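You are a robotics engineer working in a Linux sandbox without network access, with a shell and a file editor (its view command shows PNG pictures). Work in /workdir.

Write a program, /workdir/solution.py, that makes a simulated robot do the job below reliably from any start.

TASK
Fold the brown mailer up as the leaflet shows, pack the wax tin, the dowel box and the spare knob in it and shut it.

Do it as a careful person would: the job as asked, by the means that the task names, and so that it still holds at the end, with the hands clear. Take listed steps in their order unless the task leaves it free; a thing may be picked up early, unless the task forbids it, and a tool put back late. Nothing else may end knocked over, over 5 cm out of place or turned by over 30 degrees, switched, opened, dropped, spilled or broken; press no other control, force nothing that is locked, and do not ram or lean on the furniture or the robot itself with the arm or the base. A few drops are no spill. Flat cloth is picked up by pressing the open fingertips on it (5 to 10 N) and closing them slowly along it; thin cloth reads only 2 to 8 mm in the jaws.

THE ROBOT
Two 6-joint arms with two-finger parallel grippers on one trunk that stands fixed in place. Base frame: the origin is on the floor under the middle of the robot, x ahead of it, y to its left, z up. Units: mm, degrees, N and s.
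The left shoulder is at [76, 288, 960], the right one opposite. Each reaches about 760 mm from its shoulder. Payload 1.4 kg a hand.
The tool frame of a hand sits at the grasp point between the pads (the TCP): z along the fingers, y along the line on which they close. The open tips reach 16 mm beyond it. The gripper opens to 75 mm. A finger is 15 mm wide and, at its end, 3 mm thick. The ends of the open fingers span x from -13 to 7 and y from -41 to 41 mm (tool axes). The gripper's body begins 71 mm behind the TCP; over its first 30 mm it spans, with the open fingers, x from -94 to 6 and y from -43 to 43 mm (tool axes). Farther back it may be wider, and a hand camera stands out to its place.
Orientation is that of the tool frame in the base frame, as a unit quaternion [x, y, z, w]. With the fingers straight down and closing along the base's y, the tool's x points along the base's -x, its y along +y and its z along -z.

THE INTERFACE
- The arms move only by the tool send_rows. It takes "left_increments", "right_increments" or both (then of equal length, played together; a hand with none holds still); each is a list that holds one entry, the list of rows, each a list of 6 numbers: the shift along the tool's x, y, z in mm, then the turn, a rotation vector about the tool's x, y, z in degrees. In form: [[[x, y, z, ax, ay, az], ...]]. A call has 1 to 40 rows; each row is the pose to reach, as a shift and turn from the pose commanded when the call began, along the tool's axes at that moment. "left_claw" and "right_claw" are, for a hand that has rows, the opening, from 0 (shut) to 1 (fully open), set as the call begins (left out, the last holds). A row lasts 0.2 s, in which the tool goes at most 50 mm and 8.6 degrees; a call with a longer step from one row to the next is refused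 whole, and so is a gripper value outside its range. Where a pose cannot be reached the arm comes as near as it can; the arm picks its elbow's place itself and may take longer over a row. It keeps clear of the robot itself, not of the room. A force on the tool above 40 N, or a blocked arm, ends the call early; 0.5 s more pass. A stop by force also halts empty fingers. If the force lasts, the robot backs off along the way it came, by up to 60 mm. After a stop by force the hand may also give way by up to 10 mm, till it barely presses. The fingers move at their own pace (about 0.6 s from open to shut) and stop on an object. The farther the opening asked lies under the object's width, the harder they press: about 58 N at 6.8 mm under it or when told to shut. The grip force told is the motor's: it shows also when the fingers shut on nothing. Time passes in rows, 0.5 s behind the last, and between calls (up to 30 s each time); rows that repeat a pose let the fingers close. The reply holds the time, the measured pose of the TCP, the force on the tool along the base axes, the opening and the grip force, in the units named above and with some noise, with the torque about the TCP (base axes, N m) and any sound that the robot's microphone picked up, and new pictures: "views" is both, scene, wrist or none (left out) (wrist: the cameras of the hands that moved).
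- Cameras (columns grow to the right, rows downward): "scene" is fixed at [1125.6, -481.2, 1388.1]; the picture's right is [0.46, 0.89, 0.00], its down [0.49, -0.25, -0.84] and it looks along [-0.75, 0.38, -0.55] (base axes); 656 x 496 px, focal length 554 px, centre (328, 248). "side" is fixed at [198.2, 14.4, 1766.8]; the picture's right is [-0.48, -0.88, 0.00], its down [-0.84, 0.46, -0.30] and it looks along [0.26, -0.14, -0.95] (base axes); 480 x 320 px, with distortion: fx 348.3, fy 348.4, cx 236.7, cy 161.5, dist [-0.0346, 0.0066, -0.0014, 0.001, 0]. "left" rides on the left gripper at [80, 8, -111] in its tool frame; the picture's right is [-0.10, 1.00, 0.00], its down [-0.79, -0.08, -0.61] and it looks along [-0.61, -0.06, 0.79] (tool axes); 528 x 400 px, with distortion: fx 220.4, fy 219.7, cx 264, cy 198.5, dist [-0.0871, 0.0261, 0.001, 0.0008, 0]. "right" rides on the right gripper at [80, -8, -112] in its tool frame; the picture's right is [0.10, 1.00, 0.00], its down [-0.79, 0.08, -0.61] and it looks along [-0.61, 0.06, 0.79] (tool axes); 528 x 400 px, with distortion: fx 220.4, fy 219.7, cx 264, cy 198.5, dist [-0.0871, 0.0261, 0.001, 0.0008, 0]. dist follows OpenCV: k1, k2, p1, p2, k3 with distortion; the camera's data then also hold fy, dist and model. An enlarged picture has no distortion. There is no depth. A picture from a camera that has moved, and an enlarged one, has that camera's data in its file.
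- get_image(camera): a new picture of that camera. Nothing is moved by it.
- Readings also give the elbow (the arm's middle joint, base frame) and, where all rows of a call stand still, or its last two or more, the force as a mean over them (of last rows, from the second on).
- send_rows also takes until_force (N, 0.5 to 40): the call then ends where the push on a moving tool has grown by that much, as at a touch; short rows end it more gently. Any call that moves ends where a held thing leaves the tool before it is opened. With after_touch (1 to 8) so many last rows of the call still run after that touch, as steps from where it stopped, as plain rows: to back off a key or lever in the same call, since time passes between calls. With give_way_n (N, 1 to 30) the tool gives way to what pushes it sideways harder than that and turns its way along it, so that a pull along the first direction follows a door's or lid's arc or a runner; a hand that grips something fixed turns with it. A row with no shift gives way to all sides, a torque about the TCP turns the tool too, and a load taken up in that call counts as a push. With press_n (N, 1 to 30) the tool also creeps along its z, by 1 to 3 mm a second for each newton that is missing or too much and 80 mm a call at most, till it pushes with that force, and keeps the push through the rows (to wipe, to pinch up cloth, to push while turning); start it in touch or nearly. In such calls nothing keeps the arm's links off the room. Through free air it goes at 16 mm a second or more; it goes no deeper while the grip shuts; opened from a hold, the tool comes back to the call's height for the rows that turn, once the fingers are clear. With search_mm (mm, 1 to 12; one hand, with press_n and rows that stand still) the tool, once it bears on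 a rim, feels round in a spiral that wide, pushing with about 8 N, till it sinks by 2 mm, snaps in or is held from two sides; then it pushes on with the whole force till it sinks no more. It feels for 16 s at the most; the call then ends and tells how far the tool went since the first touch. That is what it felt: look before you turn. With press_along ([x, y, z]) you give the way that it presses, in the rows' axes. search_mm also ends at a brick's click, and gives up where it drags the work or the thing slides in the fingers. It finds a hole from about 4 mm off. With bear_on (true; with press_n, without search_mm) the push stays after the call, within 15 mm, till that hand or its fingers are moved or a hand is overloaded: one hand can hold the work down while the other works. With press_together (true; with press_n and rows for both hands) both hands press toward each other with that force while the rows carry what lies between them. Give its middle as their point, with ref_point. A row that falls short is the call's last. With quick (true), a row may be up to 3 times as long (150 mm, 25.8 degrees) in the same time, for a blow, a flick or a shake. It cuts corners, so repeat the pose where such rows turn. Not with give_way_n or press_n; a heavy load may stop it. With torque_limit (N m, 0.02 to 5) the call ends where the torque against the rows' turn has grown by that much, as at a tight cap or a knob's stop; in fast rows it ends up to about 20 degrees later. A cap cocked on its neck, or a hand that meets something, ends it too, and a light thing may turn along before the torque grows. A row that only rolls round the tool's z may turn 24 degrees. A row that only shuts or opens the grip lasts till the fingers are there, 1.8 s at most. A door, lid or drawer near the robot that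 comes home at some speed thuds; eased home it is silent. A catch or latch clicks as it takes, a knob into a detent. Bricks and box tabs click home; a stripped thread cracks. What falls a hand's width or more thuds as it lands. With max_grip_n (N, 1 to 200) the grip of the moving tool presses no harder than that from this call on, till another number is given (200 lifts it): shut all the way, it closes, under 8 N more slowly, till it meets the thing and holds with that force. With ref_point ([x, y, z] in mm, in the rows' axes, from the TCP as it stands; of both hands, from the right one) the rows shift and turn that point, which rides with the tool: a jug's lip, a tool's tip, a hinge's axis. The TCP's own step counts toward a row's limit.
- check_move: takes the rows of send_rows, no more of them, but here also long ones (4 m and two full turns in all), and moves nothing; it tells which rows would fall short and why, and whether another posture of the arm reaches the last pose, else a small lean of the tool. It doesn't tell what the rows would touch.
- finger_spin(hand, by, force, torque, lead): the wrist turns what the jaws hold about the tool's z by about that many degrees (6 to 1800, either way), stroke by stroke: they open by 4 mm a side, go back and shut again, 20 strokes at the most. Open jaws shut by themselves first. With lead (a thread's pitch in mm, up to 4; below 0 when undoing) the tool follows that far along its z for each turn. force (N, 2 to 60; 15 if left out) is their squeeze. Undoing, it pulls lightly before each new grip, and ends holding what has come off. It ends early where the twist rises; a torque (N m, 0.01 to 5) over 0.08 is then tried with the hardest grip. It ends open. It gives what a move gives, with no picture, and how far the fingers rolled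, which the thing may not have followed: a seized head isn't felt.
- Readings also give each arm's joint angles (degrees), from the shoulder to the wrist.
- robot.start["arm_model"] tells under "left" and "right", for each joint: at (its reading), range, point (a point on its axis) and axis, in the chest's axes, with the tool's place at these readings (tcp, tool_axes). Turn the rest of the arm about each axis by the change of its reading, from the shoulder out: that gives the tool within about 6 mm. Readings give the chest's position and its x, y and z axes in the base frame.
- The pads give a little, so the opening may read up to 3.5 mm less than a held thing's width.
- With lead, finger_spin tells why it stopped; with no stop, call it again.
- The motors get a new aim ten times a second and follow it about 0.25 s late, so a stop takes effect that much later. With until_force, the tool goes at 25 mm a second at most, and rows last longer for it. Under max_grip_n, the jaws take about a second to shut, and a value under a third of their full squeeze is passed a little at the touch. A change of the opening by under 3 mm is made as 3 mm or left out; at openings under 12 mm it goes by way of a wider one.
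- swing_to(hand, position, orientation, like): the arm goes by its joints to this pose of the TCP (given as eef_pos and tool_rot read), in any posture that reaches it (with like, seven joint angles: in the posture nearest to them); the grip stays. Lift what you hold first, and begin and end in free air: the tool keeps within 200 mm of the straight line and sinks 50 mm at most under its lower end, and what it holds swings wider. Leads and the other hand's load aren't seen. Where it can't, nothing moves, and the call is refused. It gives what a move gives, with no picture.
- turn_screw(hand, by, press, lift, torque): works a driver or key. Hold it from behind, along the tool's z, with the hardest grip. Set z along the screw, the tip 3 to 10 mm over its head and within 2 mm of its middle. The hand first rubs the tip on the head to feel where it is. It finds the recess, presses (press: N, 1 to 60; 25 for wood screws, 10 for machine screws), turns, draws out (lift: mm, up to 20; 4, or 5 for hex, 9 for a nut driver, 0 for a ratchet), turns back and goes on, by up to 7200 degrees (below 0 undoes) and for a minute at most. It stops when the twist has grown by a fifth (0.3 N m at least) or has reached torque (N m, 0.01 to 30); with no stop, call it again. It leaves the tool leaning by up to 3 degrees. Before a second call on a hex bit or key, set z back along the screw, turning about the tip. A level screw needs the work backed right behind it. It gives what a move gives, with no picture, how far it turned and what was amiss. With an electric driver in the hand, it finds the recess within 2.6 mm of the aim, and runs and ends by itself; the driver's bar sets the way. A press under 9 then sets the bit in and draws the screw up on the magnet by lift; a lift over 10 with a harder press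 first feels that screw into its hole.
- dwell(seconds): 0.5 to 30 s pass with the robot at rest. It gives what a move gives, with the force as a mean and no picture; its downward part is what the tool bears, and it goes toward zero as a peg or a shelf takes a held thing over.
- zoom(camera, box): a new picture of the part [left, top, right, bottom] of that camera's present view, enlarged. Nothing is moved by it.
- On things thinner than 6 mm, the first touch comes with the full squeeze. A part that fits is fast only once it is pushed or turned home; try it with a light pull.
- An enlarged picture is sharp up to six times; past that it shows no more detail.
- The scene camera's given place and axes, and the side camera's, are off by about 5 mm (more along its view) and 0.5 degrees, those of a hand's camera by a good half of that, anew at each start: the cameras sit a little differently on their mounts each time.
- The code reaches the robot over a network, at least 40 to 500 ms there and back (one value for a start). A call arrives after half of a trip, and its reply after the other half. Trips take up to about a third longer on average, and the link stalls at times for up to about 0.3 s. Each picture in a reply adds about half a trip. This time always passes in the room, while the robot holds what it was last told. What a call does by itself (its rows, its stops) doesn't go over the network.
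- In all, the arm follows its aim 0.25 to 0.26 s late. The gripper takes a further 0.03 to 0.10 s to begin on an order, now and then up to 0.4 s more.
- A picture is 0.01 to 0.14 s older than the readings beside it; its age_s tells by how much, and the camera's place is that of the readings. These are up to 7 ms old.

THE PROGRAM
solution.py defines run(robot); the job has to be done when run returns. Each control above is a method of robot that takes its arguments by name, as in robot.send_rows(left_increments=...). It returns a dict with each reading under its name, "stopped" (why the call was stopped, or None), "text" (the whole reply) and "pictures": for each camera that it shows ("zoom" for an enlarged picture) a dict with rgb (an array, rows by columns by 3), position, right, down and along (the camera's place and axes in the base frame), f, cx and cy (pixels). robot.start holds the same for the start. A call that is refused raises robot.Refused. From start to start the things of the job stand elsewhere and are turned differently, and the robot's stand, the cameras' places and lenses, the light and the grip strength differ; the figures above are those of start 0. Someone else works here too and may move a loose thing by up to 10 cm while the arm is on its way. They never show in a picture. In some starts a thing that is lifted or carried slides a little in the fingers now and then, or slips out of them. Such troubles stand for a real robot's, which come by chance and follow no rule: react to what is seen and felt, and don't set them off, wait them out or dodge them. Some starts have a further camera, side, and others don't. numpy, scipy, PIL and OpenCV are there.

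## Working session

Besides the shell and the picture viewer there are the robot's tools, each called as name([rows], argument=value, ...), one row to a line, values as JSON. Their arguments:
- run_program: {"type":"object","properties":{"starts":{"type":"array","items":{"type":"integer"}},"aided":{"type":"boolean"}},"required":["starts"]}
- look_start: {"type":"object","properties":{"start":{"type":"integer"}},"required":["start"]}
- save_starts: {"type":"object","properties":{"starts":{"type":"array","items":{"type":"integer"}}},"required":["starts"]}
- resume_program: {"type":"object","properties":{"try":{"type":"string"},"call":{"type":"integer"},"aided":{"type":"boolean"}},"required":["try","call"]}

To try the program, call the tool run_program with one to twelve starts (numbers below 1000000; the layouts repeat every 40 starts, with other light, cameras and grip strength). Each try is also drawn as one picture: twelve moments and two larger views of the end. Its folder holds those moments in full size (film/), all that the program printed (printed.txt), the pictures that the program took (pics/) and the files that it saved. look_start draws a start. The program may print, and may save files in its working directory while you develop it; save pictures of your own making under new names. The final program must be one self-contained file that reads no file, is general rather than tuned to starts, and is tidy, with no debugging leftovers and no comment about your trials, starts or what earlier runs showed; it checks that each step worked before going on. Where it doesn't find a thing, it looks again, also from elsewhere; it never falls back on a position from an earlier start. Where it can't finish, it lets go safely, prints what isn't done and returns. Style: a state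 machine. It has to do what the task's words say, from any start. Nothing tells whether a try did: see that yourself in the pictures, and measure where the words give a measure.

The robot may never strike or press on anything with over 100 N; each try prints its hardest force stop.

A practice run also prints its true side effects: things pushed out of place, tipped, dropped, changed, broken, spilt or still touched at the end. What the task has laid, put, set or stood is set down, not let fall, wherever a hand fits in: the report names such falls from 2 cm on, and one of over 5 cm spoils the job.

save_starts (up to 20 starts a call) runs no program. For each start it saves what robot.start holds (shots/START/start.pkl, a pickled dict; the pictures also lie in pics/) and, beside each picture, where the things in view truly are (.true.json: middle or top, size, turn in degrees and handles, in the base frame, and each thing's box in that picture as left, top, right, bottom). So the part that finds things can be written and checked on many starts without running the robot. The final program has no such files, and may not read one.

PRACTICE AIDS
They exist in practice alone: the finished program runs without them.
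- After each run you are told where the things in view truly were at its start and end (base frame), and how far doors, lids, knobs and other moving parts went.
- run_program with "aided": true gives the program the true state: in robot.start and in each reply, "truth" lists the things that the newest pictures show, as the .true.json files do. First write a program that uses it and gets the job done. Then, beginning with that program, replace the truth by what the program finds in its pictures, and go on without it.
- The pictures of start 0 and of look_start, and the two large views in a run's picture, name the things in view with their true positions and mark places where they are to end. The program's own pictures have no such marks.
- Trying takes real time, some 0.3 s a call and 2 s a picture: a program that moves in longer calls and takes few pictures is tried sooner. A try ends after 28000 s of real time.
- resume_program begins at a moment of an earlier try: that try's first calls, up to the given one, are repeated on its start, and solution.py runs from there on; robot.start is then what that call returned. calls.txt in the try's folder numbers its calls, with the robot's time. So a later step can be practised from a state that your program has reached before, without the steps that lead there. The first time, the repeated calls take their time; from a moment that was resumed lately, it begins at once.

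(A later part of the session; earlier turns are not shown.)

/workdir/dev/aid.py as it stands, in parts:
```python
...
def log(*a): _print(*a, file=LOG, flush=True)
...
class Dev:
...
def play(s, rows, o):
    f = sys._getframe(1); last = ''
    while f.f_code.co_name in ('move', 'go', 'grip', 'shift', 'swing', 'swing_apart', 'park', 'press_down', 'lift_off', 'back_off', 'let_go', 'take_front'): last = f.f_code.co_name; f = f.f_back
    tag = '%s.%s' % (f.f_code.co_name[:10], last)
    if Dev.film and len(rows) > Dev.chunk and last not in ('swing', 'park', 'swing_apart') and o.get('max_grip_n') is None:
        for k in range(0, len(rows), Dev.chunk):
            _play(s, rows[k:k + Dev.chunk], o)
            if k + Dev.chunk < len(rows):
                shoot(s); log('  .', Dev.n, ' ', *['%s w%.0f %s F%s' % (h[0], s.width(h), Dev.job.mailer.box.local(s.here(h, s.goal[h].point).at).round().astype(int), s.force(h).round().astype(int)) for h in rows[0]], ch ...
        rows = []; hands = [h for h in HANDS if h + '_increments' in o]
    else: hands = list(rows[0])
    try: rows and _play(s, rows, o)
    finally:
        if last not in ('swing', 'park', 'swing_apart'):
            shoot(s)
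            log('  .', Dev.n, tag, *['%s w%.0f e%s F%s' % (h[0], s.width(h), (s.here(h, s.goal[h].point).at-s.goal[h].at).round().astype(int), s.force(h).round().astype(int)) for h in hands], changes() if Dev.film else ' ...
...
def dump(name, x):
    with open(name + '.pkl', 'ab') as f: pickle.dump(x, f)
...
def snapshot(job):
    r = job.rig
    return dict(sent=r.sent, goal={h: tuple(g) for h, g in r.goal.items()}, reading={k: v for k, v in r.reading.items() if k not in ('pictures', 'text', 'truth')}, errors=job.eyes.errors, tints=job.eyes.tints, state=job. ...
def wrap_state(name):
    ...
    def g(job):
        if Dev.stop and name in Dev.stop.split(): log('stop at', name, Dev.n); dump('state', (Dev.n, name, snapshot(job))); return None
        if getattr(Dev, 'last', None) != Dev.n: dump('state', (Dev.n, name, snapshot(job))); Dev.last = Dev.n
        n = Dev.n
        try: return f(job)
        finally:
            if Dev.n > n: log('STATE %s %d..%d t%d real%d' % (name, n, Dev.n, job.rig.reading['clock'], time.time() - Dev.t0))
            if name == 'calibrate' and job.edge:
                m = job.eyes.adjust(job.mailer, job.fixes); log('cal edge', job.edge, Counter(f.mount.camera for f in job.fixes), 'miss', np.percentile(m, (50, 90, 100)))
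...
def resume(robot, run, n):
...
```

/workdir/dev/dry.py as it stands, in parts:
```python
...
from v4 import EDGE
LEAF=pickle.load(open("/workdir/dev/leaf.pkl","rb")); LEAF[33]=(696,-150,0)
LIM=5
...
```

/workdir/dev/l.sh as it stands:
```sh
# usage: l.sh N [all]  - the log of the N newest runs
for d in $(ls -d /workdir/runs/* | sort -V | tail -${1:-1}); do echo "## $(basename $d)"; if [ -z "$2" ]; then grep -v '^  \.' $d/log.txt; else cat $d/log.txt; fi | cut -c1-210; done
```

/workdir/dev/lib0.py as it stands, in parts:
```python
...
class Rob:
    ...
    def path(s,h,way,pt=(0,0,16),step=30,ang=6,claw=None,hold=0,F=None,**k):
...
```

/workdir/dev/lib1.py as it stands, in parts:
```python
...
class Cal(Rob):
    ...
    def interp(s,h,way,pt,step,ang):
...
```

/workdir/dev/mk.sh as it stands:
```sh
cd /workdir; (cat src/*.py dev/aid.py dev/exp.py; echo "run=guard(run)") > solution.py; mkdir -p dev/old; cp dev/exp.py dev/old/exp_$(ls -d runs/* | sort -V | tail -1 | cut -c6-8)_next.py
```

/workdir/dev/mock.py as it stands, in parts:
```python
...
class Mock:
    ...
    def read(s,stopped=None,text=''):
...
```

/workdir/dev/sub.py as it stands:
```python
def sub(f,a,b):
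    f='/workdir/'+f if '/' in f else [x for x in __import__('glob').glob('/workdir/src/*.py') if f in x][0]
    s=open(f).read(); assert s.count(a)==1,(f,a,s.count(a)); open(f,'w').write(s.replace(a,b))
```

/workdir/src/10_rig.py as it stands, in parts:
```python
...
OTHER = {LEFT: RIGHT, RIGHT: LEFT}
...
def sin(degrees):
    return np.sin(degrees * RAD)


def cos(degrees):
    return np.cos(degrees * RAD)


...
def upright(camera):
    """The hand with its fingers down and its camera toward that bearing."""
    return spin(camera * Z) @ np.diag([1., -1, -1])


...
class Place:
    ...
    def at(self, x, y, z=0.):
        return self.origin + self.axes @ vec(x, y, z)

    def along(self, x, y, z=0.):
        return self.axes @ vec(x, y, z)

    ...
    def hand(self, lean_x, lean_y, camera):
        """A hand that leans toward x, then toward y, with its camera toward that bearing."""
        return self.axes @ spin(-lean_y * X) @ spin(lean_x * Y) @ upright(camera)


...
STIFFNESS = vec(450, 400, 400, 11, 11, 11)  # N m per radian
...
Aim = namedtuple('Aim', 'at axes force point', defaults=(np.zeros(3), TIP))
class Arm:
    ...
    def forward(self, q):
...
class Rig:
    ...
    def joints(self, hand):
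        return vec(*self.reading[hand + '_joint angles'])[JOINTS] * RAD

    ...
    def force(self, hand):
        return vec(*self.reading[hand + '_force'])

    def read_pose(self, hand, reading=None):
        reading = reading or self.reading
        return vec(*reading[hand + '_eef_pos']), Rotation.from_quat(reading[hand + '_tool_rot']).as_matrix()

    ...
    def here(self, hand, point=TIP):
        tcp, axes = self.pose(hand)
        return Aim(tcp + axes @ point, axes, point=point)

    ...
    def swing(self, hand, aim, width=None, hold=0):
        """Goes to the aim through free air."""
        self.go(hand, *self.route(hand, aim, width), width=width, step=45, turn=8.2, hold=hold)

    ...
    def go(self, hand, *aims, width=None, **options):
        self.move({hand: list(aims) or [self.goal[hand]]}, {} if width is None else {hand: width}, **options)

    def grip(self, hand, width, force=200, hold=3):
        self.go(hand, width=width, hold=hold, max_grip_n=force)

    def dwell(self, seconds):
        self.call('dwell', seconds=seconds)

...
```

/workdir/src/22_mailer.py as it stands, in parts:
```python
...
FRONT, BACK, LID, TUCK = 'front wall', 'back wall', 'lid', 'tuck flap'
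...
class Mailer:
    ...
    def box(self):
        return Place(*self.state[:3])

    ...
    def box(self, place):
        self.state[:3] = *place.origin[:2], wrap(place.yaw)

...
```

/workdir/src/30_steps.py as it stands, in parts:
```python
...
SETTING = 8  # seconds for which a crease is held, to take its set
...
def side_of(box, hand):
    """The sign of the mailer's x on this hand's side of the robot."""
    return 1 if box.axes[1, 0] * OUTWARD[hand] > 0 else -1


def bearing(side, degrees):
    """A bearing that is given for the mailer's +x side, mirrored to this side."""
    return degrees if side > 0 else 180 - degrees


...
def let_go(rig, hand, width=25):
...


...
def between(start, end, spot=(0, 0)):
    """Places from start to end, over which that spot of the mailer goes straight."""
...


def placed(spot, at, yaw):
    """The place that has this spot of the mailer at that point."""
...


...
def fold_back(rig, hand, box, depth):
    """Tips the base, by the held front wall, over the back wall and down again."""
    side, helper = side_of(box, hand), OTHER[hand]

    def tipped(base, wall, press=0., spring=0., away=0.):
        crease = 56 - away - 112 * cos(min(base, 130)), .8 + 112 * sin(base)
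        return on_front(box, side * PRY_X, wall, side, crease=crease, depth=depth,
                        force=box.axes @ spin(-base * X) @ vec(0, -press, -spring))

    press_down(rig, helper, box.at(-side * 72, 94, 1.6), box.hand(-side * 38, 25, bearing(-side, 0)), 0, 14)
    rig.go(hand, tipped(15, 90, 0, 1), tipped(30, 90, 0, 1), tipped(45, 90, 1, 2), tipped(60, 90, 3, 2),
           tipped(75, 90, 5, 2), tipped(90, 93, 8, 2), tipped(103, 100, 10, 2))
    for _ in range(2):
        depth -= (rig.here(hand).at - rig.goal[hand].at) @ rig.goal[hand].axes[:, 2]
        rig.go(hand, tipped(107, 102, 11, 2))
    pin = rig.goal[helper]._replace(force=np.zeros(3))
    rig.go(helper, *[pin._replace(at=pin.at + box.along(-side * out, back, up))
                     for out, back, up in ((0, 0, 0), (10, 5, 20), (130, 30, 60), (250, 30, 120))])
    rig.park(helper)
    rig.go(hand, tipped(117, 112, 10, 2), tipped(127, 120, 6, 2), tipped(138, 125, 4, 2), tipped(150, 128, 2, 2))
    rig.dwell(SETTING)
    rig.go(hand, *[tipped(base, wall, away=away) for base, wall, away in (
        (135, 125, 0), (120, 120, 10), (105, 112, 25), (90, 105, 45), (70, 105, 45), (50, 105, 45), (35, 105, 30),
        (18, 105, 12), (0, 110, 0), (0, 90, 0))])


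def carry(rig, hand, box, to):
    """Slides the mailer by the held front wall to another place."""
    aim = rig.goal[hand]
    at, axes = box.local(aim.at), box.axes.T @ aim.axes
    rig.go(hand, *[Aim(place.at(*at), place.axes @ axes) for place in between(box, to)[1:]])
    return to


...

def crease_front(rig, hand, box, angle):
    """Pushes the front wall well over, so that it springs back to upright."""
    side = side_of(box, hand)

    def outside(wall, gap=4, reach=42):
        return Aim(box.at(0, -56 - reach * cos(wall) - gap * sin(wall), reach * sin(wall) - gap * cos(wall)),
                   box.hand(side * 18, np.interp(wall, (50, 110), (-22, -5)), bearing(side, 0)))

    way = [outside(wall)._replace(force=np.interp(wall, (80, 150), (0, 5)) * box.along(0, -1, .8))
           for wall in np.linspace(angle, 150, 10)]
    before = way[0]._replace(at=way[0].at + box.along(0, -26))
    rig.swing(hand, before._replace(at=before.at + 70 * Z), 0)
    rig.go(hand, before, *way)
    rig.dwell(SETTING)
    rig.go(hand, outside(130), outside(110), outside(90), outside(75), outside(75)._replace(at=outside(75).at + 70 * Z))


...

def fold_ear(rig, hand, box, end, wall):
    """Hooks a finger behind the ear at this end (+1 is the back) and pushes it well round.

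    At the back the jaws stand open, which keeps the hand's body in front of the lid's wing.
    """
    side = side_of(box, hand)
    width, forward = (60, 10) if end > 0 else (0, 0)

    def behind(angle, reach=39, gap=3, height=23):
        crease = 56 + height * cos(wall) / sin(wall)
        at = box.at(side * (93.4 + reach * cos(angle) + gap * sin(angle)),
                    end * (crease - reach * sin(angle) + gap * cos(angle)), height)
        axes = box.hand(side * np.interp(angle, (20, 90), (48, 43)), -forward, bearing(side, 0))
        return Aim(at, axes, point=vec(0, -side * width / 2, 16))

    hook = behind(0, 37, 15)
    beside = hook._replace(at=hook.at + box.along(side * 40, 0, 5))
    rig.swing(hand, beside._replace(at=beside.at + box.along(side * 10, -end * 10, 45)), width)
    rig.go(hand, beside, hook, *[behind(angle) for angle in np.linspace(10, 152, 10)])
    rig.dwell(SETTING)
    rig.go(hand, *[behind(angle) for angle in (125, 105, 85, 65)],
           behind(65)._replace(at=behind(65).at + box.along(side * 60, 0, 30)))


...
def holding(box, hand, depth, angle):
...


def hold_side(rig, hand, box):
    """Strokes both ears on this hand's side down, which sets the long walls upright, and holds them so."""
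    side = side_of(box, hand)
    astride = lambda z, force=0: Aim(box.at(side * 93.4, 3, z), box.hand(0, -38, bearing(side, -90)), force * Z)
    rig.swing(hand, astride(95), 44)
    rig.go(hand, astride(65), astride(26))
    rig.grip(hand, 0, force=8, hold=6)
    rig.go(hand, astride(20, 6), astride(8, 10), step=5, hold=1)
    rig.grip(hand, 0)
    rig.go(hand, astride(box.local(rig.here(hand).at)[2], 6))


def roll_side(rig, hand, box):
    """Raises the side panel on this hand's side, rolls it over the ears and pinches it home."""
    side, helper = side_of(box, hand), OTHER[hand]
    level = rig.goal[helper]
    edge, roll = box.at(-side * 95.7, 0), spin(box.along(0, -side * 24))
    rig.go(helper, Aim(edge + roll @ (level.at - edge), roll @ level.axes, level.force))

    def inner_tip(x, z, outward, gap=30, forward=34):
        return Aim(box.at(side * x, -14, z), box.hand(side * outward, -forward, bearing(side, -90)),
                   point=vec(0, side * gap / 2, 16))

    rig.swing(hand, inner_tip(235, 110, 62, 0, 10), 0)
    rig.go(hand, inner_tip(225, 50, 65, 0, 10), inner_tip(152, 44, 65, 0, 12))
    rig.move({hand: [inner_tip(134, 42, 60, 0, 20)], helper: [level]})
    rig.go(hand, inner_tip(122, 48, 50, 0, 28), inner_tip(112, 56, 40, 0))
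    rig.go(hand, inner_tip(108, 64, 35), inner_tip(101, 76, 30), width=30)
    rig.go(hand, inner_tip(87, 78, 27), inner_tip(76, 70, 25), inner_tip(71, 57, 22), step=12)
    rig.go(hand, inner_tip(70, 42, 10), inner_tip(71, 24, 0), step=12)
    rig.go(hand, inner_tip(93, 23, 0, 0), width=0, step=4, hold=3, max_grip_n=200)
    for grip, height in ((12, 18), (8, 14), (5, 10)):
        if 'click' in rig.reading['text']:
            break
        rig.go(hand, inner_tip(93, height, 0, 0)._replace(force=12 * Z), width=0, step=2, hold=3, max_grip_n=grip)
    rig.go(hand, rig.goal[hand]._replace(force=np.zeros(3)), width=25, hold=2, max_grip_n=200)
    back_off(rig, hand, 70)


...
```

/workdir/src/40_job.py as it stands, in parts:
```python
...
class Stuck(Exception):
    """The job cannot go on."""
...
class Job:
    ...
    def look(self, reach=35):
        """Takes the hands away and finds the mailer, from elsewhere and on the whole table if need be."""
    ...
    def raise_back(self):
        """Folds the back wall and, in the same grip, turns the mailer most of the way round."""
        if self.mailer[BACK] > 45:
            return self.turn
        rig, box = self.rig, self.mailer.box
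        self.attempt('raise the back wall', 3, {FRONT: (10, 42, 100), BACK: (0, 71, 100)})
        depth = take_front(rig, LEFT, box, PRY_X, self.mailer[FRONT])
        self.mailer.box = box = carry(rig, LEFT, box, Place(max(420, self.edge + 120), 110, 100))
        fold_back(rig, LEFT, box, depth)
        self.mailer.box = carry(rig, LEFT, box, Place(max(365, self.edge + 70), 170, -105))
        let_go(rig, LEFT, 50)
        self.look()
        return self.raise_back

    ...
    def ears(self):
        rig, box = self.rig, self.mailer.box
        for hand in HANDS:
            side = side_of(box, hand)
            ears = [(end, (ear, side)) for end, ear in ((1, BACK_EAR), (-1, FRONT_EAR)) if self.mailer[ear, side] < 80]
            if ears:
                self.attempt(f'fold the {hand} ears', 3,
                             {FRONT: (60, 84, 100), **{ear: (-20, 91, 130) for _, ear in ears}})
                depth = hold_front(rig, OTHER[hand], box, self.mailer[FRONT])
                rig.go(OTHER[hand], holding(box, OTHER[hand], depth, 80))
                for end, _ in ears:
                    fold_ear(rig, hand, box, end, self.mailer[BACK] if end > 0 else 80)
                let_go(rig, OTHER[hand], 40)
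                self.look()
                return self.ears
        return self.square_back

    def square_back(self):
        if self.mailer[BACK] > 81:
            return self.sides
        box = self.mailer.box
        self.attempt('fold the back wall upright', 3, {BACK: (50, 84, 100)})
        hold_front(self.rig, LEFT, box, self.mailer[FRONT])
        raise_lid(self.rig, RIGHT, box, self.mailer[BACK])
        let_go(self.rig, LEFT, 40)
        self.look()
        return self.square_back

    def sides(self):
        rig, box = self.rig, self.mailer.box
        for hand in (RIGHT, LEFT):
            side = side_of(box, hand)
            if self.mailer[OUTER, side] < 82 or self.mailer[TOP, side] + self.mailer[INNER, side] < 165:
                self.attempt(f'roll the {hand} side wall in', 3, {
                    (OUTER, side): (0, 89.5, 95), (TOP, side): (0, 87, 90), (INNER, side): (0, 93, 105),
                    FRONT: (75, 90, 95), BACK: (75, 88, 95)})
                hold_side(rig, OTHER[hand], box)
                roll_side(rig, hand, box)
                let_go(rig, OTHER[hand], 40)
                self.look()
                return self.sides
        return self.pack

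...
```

View /tmp/m.png

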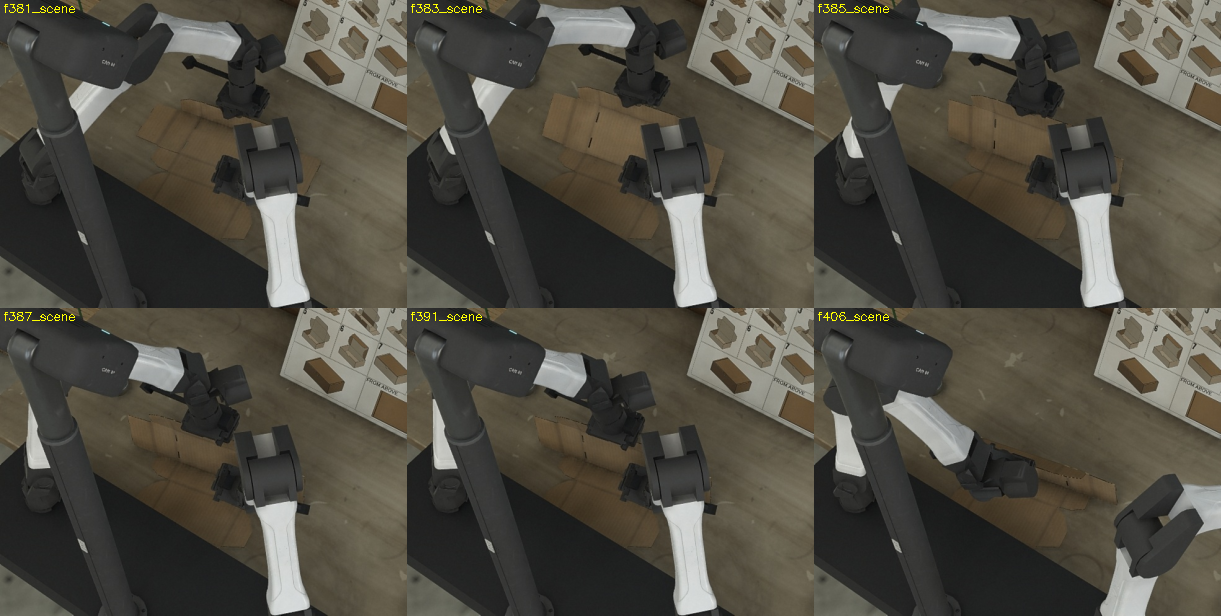

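```bash
cd /workdir/dev; cat > /tmp/e.py <<'E'
import sys; sys.path.insert(0,'/workdir/dev')
from sub import sub
sub('10_','''    def grip(self, hand''','''    def insist(self, hand, way):
        """Adds to the push along that way what the hand lacks to get to its aim, and tells how much that is."""
        aim = self.goal[hand]
        levers = self.arms[hand].forward(self.joints(hand))[2].T @ np.r_[way, np.cross(aim.axes @ aim.point, way)]
        lag = (aim.at - self.here(hand, aim.point).at) @ way
        more = np.clip(1000 * lag / (levers ** 2 / STIFFNESS).sum(), -4, 4)
        self.go(hand, aim._replace(force=aim.force - more * way), hold=1)
        return more

    def grip(self, hand''')
sub('30_','''    rig.go(hand, tipped(15, 90, 0, 1), tipped(30, 90, 0, 1), tipped(45, 90, 1, 2), tipped(60, 90, 3, 2),
           tipped(75, 90, 5, 2), tipped(90, 93, 8, 2), tipped(103, 100, 10, 2))
    for _ in range(2):
        depth -= (rig.here(hand).at - rig.goal[hand].at) @ rig.goal[hand].axes[:, 2]
        rig.go(hand, tipped(107, 102, 11, 2))
''','''    rig.go(hand, tipped(15, 90, 0, 1), tipped(30, 90, 0, 1), tipped(45, 90, 1, 2), tipped(60, 90, 3, 3),
           tipped(75, 90, 5, 3), tipped(90, 93, 8, 3), tipped(107, 102, 10, 3))
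    spring = 3
    for _ in range(2):
        spring += rig.insist(hand, box.along(0, sin(107), cos(107)))
        depth -= (rig.here(hand).at - rig.goal[hand].at) @ rig.goal[hand].axes[:, 2]
        rig.go(hand, tipped(107, 102, 10, spring))
''')
sub('30_','''    rig.go(hand, tipped(117, 112, 10, 2), tipped(127, 120, 6, 2), tipped(138, 125, 4, 2), tipped(150, 128, 2, 2))
    rig.dwell(SETTING)
    rig.go(hand, *[tipped(base, wall, away=away) for base, wall, away in (
        (135, 125, 0),''','''    for base, wall, press in ((118, 112, 8), (130, 120, 5), (142, 125, 3), (153, 128, 2), (153, 128, 2)):
        rig.go(hand, tipped(base, wall, press, spring))
        spring += rig.insist(hand, box.along(0, sin(base), cos(base)))
    rig.dwell(SETTING)
    rig.go(hand, *[tipped(base, wall, away=away) for base, wall, away in (
        (135, 125, 0),''')
sub('30_','''    """Slides the mailer by the held front wall to another place."""''','''    """Slides the mailer by the held front wall toward another place, and tells where it has got to."""''')
sub('30_','''between(box, to)[1:]])
    return to
''','''between(box, to)[1:]])
    return placed(at[:2], rig.here(hand).at, to.yaw)
''')
s=open('/workdir/src/30_steps.py').read()
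a=s.index('def crease_front('); b=s.index('def fold_ear(')
s=s[:a]+'''def crease_front(rig, hand, box, angle, peak=149):
    """Pushes the front wall well over, so that it springs back to upright."""
    side = side_of(box, hand)
    inward = lambda wall: box.along(0, sin(wall), cos(wall))

    def outside(wall, push=0.):
        return Aim(box.at(side * 26, -56 - 38 * cos(wall), .8 + 38 * sin(wall)) - 4.5 * inward(wall),
                   box.hand(side * 18, np.interp(wall, (50, 110), (-22, -5)), bearing(side, 0)), -push * inward(wall))

    way = [outside(wall, np.interp(wall, (angle, angle + 50), (0, 4.5))) for wall in np.linspace(angle, peak, 10)]
    before = way[0]._replace(at=way[0].at + box.along(0, -26))
    rig.swing(hand, before._replace(at=before.at + 70 * Z), 0)
    rig.go(hand, before, *way)
    for _ in range(2):
        rig.insist(hand, inward(peak))
    rig.dwell(SETTING)
    rig.go(hand, outside(130), outside(110), outside(90), outside(75), outside(75)._replace(at=outside(75).at + 70 * Z))


'''+s[b:]
a=s.index('def hold_side('); b=s.index('def roll_side(')
s=s[:a]+'''def hold_side(rig, hand, box):
    """Strokes the ears on this hand's side down, which sets the long walls upright, and holds the mailer by them."""
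    side = side_of(box, hand)
    astride = lambda y, z, force=0: Aim(box.at(side * 93.4, y, z), box.hand(0, -38, bearing(side, -90)), force * Z)
    rig.swing(hand, astride(5, 95), 44)
    rig.go(hand, astride(8, 65), astride(14, 27))
    rig.grip(hand, 0, force=8, hold=6)
    rig.go(hand, astride(14, 20, 5), astride(12, 7, 9), step=5, hold=1)
    rig.go(hand, astride(12, 8), astride(5, 16), width=20, hold=2, max_grip_n=200)
    rig.grip(hand, 0)
    rig.go(hand, astride(5, 16, 6))


'''+s[b:]
open('/workdir/src/30_steps.py','w').write(s)
s=open('/workdir/src/40_job.py').read()
a=s.index('    def square_back('); b=s.index('    def sides(')
s=s[:a]+s[b:]
s=s.replace('return self.square_back','return self.sides')
open('/workdir/src/40_job.py','w').write(s)
sub('40_','''                let_go(rig, OTHER[hand], 40)
                self.look()
                return self.ears''','''                rig.go(OTHER[hand], holding(box, OTHER[hand], depth, 91))
                let_go(rig, OTHER[hand], 40)
                self.look()
                return self.ears''')
sub('40_','{FRONT: (60, 84, 100), **','{FRONT: (60, 88, 100), **')
sub('40_','BACK: (0, 71, 100)','BACK: (0, 75, 100)')
E
python /tmp/e.py; cd ..; cat > dev/exp.py <<'E'
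def filmed(name, film='side', chunk=40):
    f = globals()[name]
    def g(*a, **k):
        old = Dev.film, Dev.chunk; Dev.film, Dev.chunk = film if film in Dev.job.eyes.stands or ' ' in film else 'scene', chunk
        try: return f(*a, **k)
        finally: Dev.film, Dev.chunk = old
    globals()[name] = g
def run(robot):
    for n in ('fold_back', 'crease_front', 'hold_side', 'roll_side'): filmed(n)
    Dev.stop = 'pack'
    resume(robot, '060_start22', 364).run()
E
sed -n '/^def filmed/,/^def run/p' dev/exp.py | head -n -1 >> dev/aid.py; sed -i '/^def filmed/,/globals()\[name\] = g/d' dev/exp.py; sed -i "s/'grip', 'shift', 'swing', 'swing_apart', 'park', 'press_down'/'grip', 'insist', 'shift', 'swing', 'swing_apart', 'park', 'press_down'/" dev/aid.py; sh dev/mk.sh
```

```text
(no output)
```

resume_program(try="060_start22", call=364, aided=true)

```text
start 22: the program ran to its end; ended at 1005 s after 218 calls; force stops 0; side effects: none; picture: runs/066_start22/film.png
truly, at the start (base frame, mm): brown mailer middle [360.0, -5.0, 741.0], turned -88.0 degrees; wax tin middle [550.0, 217.0, 750.0], turned 31.0 degrees; brown mailer inside top [364.0, -5.0, 742.0], turned -88.0 degrees; dowel box middle [420.0, -356.0, 750.0], turned -15.0 degrees; spare knob middle [497.0, -207.0, 751.0], turned -28.0 degrees; brown mailer left inner wall middle [352.0, 176.0, 741.0], turned to 0.0 degrees (shut 90.0, open 0.0); brown mailer left wall top middle [354.0, 147.0, 741.0], turned to 0.0 degrees (shut 90.0, open 0.0); brown mailer right inner wall middle [368.0, -186.0, 741.0], turned to 0.0 degrees (shut 90.0, open 0.0); brown mailer left outer wall middle [355.0, 118.0, 741.0], turned to 0.0 degrees (shut 90.0, open 0.0); brown mailer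 left back ear middle [436.0, 116.0, 741.0], turned to 0.0 degrees (shut 90.0, open 0.0); brown mailer left front ear middle [274.0, 109.0, 741.0], turned to -0.0 degrees (shut 90.0, open 0.0); brown mailer right wall top middle [366.0, -157.0, 741.0], turned to 0.0 degrees (shut 90.0, open 0.0)
truly, at the end (base frame, mm): brown mailer middle [409.0, 3.0, 741.0], turned -93.0 degrees; wax tin middle [430.0, 452.0, 750.0], turned 32.0 degrees; brown mailer inside top [413.0, 2.0, 742.0], turned -93.0 degrees; dowel box middle [343.0, -425.0, 750.0], turned -44.0 degrees; spare knob middle [461.0, -485.0, 751.0], turned -28.0 degrees; brown mailer tuck flap middle [454.0, 0.0, 928.0], turned to 0.7 degrees (shut 90.0, open 0.0); brown mailer right lid wing middle [455.0, -108.0, 852.0], turned to -0.8 degrees (shut 90.0, open 0.0); brown mailer left lid wing middle [466.0, 107.0, 852.0], turned to -1.1 degrees (shut 90.0, open 0.0); brown mailer right wall top middle [404.0, -91.0, 795.0], turned to 88.5 degrees (shut 90.0, open 0.0); brown mailer right front ear middle [372.0, -89.0, 767.0], turned to 89.5 degrees (shut 90.0, open 0.0); brown mailer left wall top middle [413.0, 96.0, 795.0], turned to 88.9 degrees (shut 90.0, open 0.0); brown mailer lid middle [461.0, 0.0, 850.0], turned to 5.9 degrees (shut 90.0, open 0.0); brown mailer right outer wall middle [404.0, -93.0, 768.0], turned to 89.5 degrees (shut 90.0, open 0.0); brown mailer right inner wall middle [404.0, -89.0, 769.0], turned to 91.9 degrees (shut 90.0, open 0.0); brown mailer left front ear middle [382.0, 98.0, 767.0], turned to 89.5 degrees (shut 90.0, open 0.0); brown mailer right back ear middle [436.0, -93.0, 767.0], turned to 89.5 degrees (shut 90.0, open 0.0)
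truly, parts that move: brown mailer left inner wall turns from 90 (shut) to 0 (open) degrees: 0 at the start, 0 to 108.3 on the way, 91.5 at the end; brown mailer left wall top turns from 90 (shut) to 0 (open) degrees: 0 at the start, -0.1 to 100.4 on the way, 88.9 at the end; brown mailer right inner wall turns from 90 (shut) to 0 (open) degrees: 0 at the start, 0 to 110 on the way, 91.9 at the end; brown mailer left outer wall turns from 90 (shut) to 0 (open) degrees: 0 at the start, -0.6 to 89.7 on the way, 89.5 at the end; brown mailer left back ear turns from 90 (shut) to 0 (open) degrees: 0 at the start, 0 to 159.1 on the way, 89.5 at the end; brown mailer left front ear turns from 90 (shut) to 0 (open) degrees: -0 at the start, -6.4 to 151.3 on the way, 89.5 at the end; brown mailer right wall top turns from 90 (shut) to 0 (open) degrees: 0 at the start, -0.5 to 100.3 on the way, 88.5 at the end; brown mailer right front ear turns from 90 (shut) to 0 (open) degrees: 0 at the start, -6.4 to 159.3 on the way, 89.5 at the end
The mailer is folded, packed and shut.
```

```bash
cd /workdir; sh dev/l.sh 1 all | grep -v "take_front\|fold_ear\|let_go" | sed 's/^  \. //' | cut -c1-130
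```

```text
## 066_start22
369 carry.go l w2 e[-9  1  0] F[-4  0  6] 
371 fold_back.press_down r w0 e[-4 -1  0] F[-1  0  1] 413,116,101 fw=88
373 fold_back.press_down r w0 e[-9 -4 -2] F[-3 -3 23] 415,117,101
375 fold_back.go l w2 e[ 0 -2  0] F[-3  1 14] 344,103,101 fw=-4 bw=106
377 fold_back.insist l w2 e[-2 -2 -1] F[-1 -1 14] 343,103,101
379 fold_back.go l w2 e[-2 -1 -1] F[-2 -2 15] 343,103,101
381 fold_back.insist l w2 e[-2 -2 -1] F[-4  1 16] 343,103,101 fw=-6
383 fold_back.go l w2 e[-2 -2 -1] F[-2  0 16] 343,103,101
385 fold_back.go r w0 e[-1 -2 -3] F[-1  1  0] 342,102,101 fw=-8 bw=109
388 fold_back.go l w2 e[-2 -3 -4] F[1 0 2] 338,101,101 fw=-12 bw=123
390 fold_back.insist l w2 e[ 0 -3 -3] F[0 0 2] 339,101,101 fw=-10
392 fold_back.go l w2 e[ 2 -2 -1] F[ 1 -1  1] 330,98,101 bw=132
394 fold_back.insist l w2 e[ 2 -2 -2] F[-1  0  1] 330,98,101
396 fold_back.go l w2 e[ 2 -1  0] F[-2  2  5] 337,101,101 fw=-17 bw=141 lid=2
398 fold_back.insist l w2 e[ 2 -1  0] F[-2 -1  4] 337,101,101 row=-2
400 fold_back.go l w2 e[2 1 3] F[-2  0  6] 346,104,101 fw=-30 bw=144 lid=15 rbe=-3
402 fold_back.insist l w2 e[ 0 -1  0] F[-1  1  3] 344,103,101 fw=-34 lid=18 rbe=-5
404 fold_back.go l w2 e[-1 -1  0] F[-1  1  2] 344,103,101
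406 fold_back.insist l w2 e[-1 -1  0] F[-1  2  3] 344,103,101
409 fold_back.go l w2 e[3 0 2] F[-1  0  2] 419,117,101 fw=91 bw=71 lid=6 rbe=0 row=1
410 carry.go l w2 e[10 -2  1] F[ 3  2 13] 
LOOK 20 n418 t717 q0.72 387,162,-106.7 d[ 5.4 -0.9 -0.4] fw=44-3 bw=71-0 lid=6+0 tf=1-1 row~-3 (4s)
STATE raise_back 364..418 t717 real138
423 carry.go l w1 e[1 3 1] F[-1  2  1] 
LOOK 21 n431 t741 q0.72 402,3,-90.6 d[ 3.1 -0.1 -0.3] fw~41 row=0-3 (1s)
STATE turn 418..431 t741 real163
432 pin_side.press_down r w75 e[-2 -2 -3] F[-2 -1  0] 
433 pin_side.press_down r w74 e[-11  -5  -1] F[-3 -2 27] 
436 crease_fro.go l w0 e[ 5 -3  2] F[-3  1  6] 413,10,-92 fw=142 bw=73 rfe=-4 lfe=-4
438 crease_fro.insist l w0 e[ 5 -3  1] F[-3  0  4] 413,10,-92 rfe=-6 lfe=-6
440 crease_fro.insist l w0 e[ 5 -3  1] F[-1  0  4] 413,10,-92
443 crease_fro.go l w0 e[ 0  0 -2] F[-1  1 -1] 413,10,-92 fw=86 rfe=-1 lfe=-1
444 square_fro.lift_off r w75 e[-4 -1 -4] F[ 0  0 -2] 
LOOK 22 n450 t775 q0.65 406,4,-92.6 d[-0.  -0.4 -0.2] fw=86+4 (1s)
STATE square_front 431..450 t775 real202
455 ears.go r w2 e[-4 -4  1] F[-2  0 12] 
464 ears.go r w2 e[-3 -3  1] F[-1 -3  7] 
LOOK 23 n472 t828 q0.72 404,3,-93.3 d[ 0.8 -1.4  0. ] bw~75 lfe=90+1 lbe~95 (3s)
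STATE ears 450..472 t828 real297
477 ears.go l w2 e[ 1 -2  1] F[-2  1  9] 
486 ears.go l w2 e[ 0 -3  1] F[-2  1  3] 
LOOK 24 n494 t882 q0.72 405,1,-93.0 d[ 1.2 -2.4 -0.7] fw~86 bw~78 rfe=95+0 rbe=88-0 (3s)
STATE ears 472..494 t882 real396
497 hold_side.go l w44 e[ 0 -1  0] F[ 0 -1  0] 411,9,-92 bw=77 rfe=95 rbe=88 lfe=90 lbe=94
499 hold_side.grip l w2 e[ 0 -1 -1] F[0 1 0] 413,5,-92 lbe=90
501 hold_side.go l w2 e[-4  0 -3] F[-1  0 11] 412,7,-92 fw=92 bw=92
503 hold_side.go l w20 e[ 0 -1 -3] F[ 2  0 -1] 413,8,-92 fw=86 bw=87
505 hold_side.grip l w1 e[-1  0 -4] F[ 1 -1  0] 413,8,-92
507 hold_side.go l w1 e[-2  0 -4] F[ 2 -1  5] 412,8,-92
509 roll_side.go l w1 e[-2  2 -5] F[1 0 4] 411,16,-93 lfe=88 lbe=88 low=23
512 roll_side.go r w0 e[-5 -1 -2] F[ 1  0 -1] 411,16,-93
514 roll_side.move r w0 e[-5 -2 -3] F[ 0 -2 -2] l w1 e[-3  0 -4] F[-1  1  3] 410,7,-93 row=43 rwt=5 riw=5 lfe=90 lbe=89 low=10
516 roll_side.go r w0 e[-5 -4 -5] F[ 1  0 -1] 410,7,-93 row=69 rwt=1 riw=1
518 roll_side.go r w30 e[-4 -4 -5] F[-1 -1 -2] 410,7,-93 row=83
520 roll_side.go r w30 e[-1  0  0] F[-2 -2  2] 411,13,-92 row=88 rwt=93 riw=8 lfe=92 lbe=92
522 roll_side.go r w30 e[-1  4  1] F[-1  0  2] 411,13,-92 rfe=89 rwt=100 riw=52
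524 roll_side.go r w6 e[-1  4  1] F[0 5 6] 412,13,-92 rbe=90 row=90 rwt=70 riw=110
   text 525  heard: click, click
526 roll_side.go r w6 e[-4  3 -2] F[ 1  4 11] 412,13,-92 rwt=89 riw=92
528 roll_side.go r w26 e[-5 -3 -4] F[-1  0 -1] 411,12,-92
530 roll_side.back_off r w26 e[-4 -3 -3] F[1 1 0] 411,12,-92
LOOK 25 n538 t942 q0.67 405,5,-92.8 d[ 1.3 -1.4 -0.5] fw~86 bw~88 rfe=90+5 row=90-0 rwt=89-4 riw=92+0 low~7 (4s)
STATE sides 494..538 t942 real490
541 hold_side.go r w44 e[-5 -1 -3] F[-1 -1  1] 411,12,-92 lfe=90
543 hold_side.grip r w6 e[-5 -1 -4] F[ 0 -1  0] 411,11,-92
545 hold_side.go r w6 e[-5  0 -3] F[ 1  1 10] 411,11,-92
547 hold_side.go r w20 e[-5 -3 -5] F[0 1 0] 411,12,-92
549 hold_side.grip r w6 e[-5 -3 -4] F[1 0 0] 411,8,-92
551 hold_side.go r w6 e[-7 -3 -5] F[2 2 3] 409,7,-92
553 roll_side.go r w6 e[-7 -4 -6] F[1 1 5] 408,-2,-92
556 roll_side.go l w0 e[ 0 -1 -4] F[1 1 1] 409,-2,-92
558 roll_side.move l w0 e[ 1  0 -4] F[ 2  1 -1] r w6 e[-9 -3 -5] F[0 0 4] 408,6,-92 low=42 lwt=5 liw=5
560 roll_side.go l w0 e[-1  3 -5] F[ 2  1 -2] 408,6,-92 low=66 lwt=2 liw=1
562 roll_side.go l w30 e[-1  2 -5] F[0 0 0] 408,6,-92 low=80
564 roll_side.go l w30 e[ 1 -2  0] F[0 0 2] 408,4,-93 lbe=94 low=88 lwt=90 liw=8
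566 roll_side.go l w30 e[ 4 -6  2] F[-1  0  1] 408,4,-93 lbe=89 lwt=100 liw=48
568 roll_side.go l w6 e[ 4 -6  1] F[-1 -4  5] 409,2,-93 lwt=72 liw=108
   text 569  heard: click, click
570 roll_side.go l w6 e[ 1 -5  0] F[ 0 -2 12] 409,2,-93 lwt=89 liw=92
572 roll_side.go l w24 e[-1  0 -3] F[ 0 -1 -1] 409,3,-93
574 roll_side.back_off l w24 e[ 1 -1 -2] F[ 0 -1  1] 409,3,-93
LOOK 26 n582 t1002 q0.67 403,-4,-93.9 d[ 1.3 -1.8 -0.6] fw~89 bw~89 rfe=90+5 rwt=88-4 low~89 lwt=89-8 liw~96 (3s)
STATE sides 538..582 t1002 real584
stop at pack 582
>> The mailer is folded, packed and shut.
END n582 t1002 real584
```

```bash
cd /workdir/dev; cat > /tmp/e.py <<'E'
import sys; sys.path.insert(0,'/workdir/dev')
from sub import sub
sub('30_','(142, 125, 3), (153, 128, 2), (153, 128, 2)):','(140, 125, 3), (146, 127, 2)):')
sub('30_','''        spring += rig.insist(hand, box.along(0, sin(base), cos(base)))
    rig.dwell(SETTING)''','''        spring += rig.insist(hand, box.along(0, sin(base), cos(base)))
    rig.dwell(2.5 * SETTING)''')
sub('dev/aid.py','''    finally:
        if last not in''','''    finally:
        for h in hands: dump('moves', (Dev.n, tag, h, s.joints(h), s.read_pose(h), s.sent[h], s.goal[h].force, [r[h] for r in all_rows[-6:]], s.force(h), h in s.adrift))
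        if last not in''')
sub('dev/aid.py',"f = sys._getframe(1); last = ''","f = sys._getframe(1); last = ''; all_rows = rows")
sub('dev/aid.py',"log('stop at', name, Dev.n); dump('state', (Dev.n, name, snapshot(job))); return None","dump('state', (Dev.n, name, snapshot(job))); raise Stuck('go on (dev stop at %s %d)' % (name, Dev.n))")
E
python /tmp/e.py; cd ..; head -3 runs/066_start22/calls.txt | cut -c1-200; cat > dev/exp.py <<'E'
def run(robot):
    for n in ('set_down', 'fold_wing', 'crease_tuck', 'take_tuck'): filmed(n, 'scene')
    filmed('tuck_in', 'scene', 6)
    resume(robot, '066_start22', 582).run()
E
sh dev/mk.sh
```

```text
1 4.5 s send_rows
2 9.3 s send_rows
3 9.6 s get_image
```

resume_program(try="066_start22", call=582, aided=true)

```text
start 22: the program ran to its end; ended at 1064 s after 43 calls; force stops 0; side effects: none; picture: runs/067_start22/film.png
truly, at the start (base frame, mm): brown mailer middle [360.0, -5.0, 741.0], turned -88.0 degrees; wax tin middle [550.0, 217.0, 750.0], turned 31.0 degrees; brown mailer inside top [364.0, -5.0, 742.0], turned -88.0 degrees; dowel box middle [420.0, -356.0, 750.0], turned -15.0 degrees; spare knob middle [497.0, -207.0, 751.0], turned -28.0 degrees; brown mailer left inner wall middle [352.0, 176.0, 741.0], turned to 0.0 degrees (shut 90.0, open 0.0); brown mailer left wall top middle [354.0, 147.0, 741.0], turned to 0.0 degrees (shut 90.0, open 0.0); brown mailer right inner wall middle [368.0, -186.0, 741.0], turned to 0.0 degrees (shut 90.0, open 0.0); brown mailer left outer wall middle [355.0, 118.0, 741.0], turned to 0.0 degrees (shut 90.0, open 0.0); brown mailer left back ear middle [436.0, 116.0, 741.0], turned to 0.0 degrees (shut 90.0, open 0.0); brown mailer left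 front ear middle [274.0, 109.0, 741.0], turned to -0.0 degrees (shut 90.0, open 0.0); brown mailer right wall top middle [366.0, -157.0, 741.0], turned to 0.0 degrees (shut 90.0, open 0.0)
truly, at the end (base frame, mm): brown mailer middle [481.0, 246.0, 768.0], turned 155.0 degrees; wax tin middle [430.0, 452.0, 750.0], turned 32.0 degrees; brown mailer inside top [480.0, 242.0, 767.0], turned 155.0 degrees; dowel box middle [343.0, -425.0, 750.0], turned -44.0 degrees; spare knob middle [392.0, -314.0, 751.0], turned 55.0 degrees; brown mailer right wall top middle [343.0, 310.0, 768.0], turned to -0.3 degrees (shut 90.0, open 0.0); brown mailer right outer wall middle [370.0, 298.0, 768.0], turned to 0.4 degrees (shut 90.0, open 0.0); brown mailer right inner wall middle [317.0, 322.0, 768.0], turned to 0.1 degrees (shut 90.0, open 0.0); brown mailer right back ear middle [343.0, 228.0, 741.0], turned to 0.3 degrees (shut 90.0, open 0.0); brown mailer right lid wing middle [316.0, 146.0, 741.0], turned to 0.1 degrees (shut 90.0, open 0.0); brown mailer front wall middle [500.0, 287.0, 821.0], turned to 70.3 degrees (shut 90.0, open 0.0); brown mailer lid middle [415.0, 103.0, 741.0], turned to 0.3 degrees (shut 90.0, open 0.0); brown mailer back wall middle [449.0, 177.0, 741.0], turned to 28.7 degrees (shut 90.0, open 0.0); brown mailer tuck flap middle [382.0, 31.0, 741.0], turned to -0.3 degrees (shut 90.0, open 0.0); brown mailer left front ear middle [607.0, 238.0, 820.0], turned to -1.2 degrees (shut 90.0, open 0.0); brown mailer left lid wing middle [512.0, 56.0, 741.0], turned to 0.3 degrees (shut 90.0, open 0.0)
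truly, parts that move: brown mailer left inner wall turns from 90 (shut) to 0 (open) degrees: 0 at the start, 0 to 0.1 on the way, 0.1 at the end; brown mailer left wall top turns from 90 (shut) to 0 (open) degrees: 0 at the start, -0.2 to 0 on the way, -0.2 at the end; brown mailer right inner wall turns from 90 (shut) to 0 (open) degrees: 0 at the start, 0 to 0.1 on the way, 0.1 at the end; brown mailer left outer wall turns from 90 (shut) to 0 (open) degrees: 0 at the start, 0 to 1.4 on the way, 0.4 at the end; brown mailer left back ear turns from 90 (shut) to 0 (open) degrees: 0 at the start, 0 to 1.3 on the way, 1.2 at the end; brown mailer left front ear turns from 90 (shut) to 0 (open) degrees: -0 at the start, -1.4 to 0.1 on the way, -1.2 at the end; brown mailer right wall top turns from 90 (shut) to 0 (open) degrees: 0 at the start, -0.3 to 0 on the way, -0.3 at the end; brown mailer right front ear turns from 90 (shut) to 0 (open) degrees: 0 at the start, -140 to 11.4 on the way, -74.9 at the end
In "pack": the mailer is not where it was.
Not done: could not find the mailer; the mailer is not packed and shut.
```

```bash
cd /workdir; sh dev/l.sh 1 all | grep -v "take_front\|fold_ear\|let_go" | sed 's/^  \. //' | cut -c1-150 | head -120
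```

```text
## 067_start22
584 fetch.go r w75 e[-3  0 -4] F[0 0 1] 
  thing spare knob 1 451,-490,0 [-3.   0.3] 
586 pick_up.go r w75 e[-4  1 -3] F[-2  0  5] 
587 pick_up.grip r w33 e[-1 -2 -3] F[-1 -1  1] 
588 pick_up.go r w33 e[-4  1 -7] F[ 0  0 -1] 
590 pack.go r w33 e[-6 -2  0] F[0 1 0] 
LOOK 27 n593 t1022 q-0.59 389,5,-89.9 d[ -88.  -241.2  115.4] bw=32+57! lid=-0+6!! rfe~95 rbe=0+87!! row=0+90! rwt=-0+84! lbe=1+92!! low=0+89! lwt=-0+
STATE pack 582..593 t1022 real375
>> In "pack": the mailer is not where it was.
   text 594 stopped in row 12 (right hand): the held thing left the tool; the commanded pose is now the measured one heard: thud
595 release.grip r w36 e[ 0  0 -2] F[0 0 0] 
596 release.shift r w36 e[ 0  1 -2] F[ 0  0 -2] 
LOOK 28 n605 t1037 q-0.47 355,69,-70.5 d[-118.8 -171.   134.8] fw=70+18! bw=29+61! lid=0+6!! rfe=-75+170! rbe=0+87!! row=0+90! rwt=-0+84! riw=0+93! lf
LOOK 29 n611 t1041 q-0.49 377,81,119.9 d[ -97.1 -159.7  -34.8] fw=70+18! bw=29+60! lid=0+5!! rfe=-75+170! rbe=0+87!! row=0+89! rwt=-0+84! riw=0+93! lf
LOOK 30 n617 t1049 q-0.31 365,67,-26.1 d[-108.8 -173.   179.2] fw=70+19! bw=29+61! lid=0+7!! rfe=-75+169! rbe=0+87!! row=0+88! rwt=-0+84! riw=0+93! lf
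LOOK 31 n623 t1057 q-0.47 393,83,-47.2 d[ -81.4 -157.7  158.1] fw=70+22! bw=29+61! lid=0+5!! rfe=-75+169! rbe=0+87!! row=0+89! rwt=-0+85! riw=0+94! lf
>> Not done: could not find the mailer; the mailer is not packed and shut.
END n625 t1064 real418
```

```bash
cd /workdir; ls; ls runs | tail -20; wc -l src/*.py dev/aid.py dev/exp.py; cat dev/exp.py
```

```text
dev
pics
runs
shots
solution.py
src
start0
052_start9
053_start9
054_start9
055_start9
056_start3
057_start3
058_start3
059_start12
059_start3
060_start12
060_start22
060_start3
060_start6
061_start3
062_start3
063_start3
064_start3
065_start22
066_start22
067_start22
   398 src/10_rig.py
    85 src/20_sight.py
   307 src/22_mailer.py
    79 src/24_things.py
   132 src/26_eyes.py
   470 src/30_steps.py
   458 src/40_job.py
   142 dev/aid.py
     4 dev/exp.py
  2075 total
def run(robot):
    for n in ('set_down', 'fold_wing', 'crease_tuck', 'take_tuck'): filmed(n, 'scene')
    filmed('tuck_in', 'scene', 6)
    resume(robot, '066_start22', 582).run()
```

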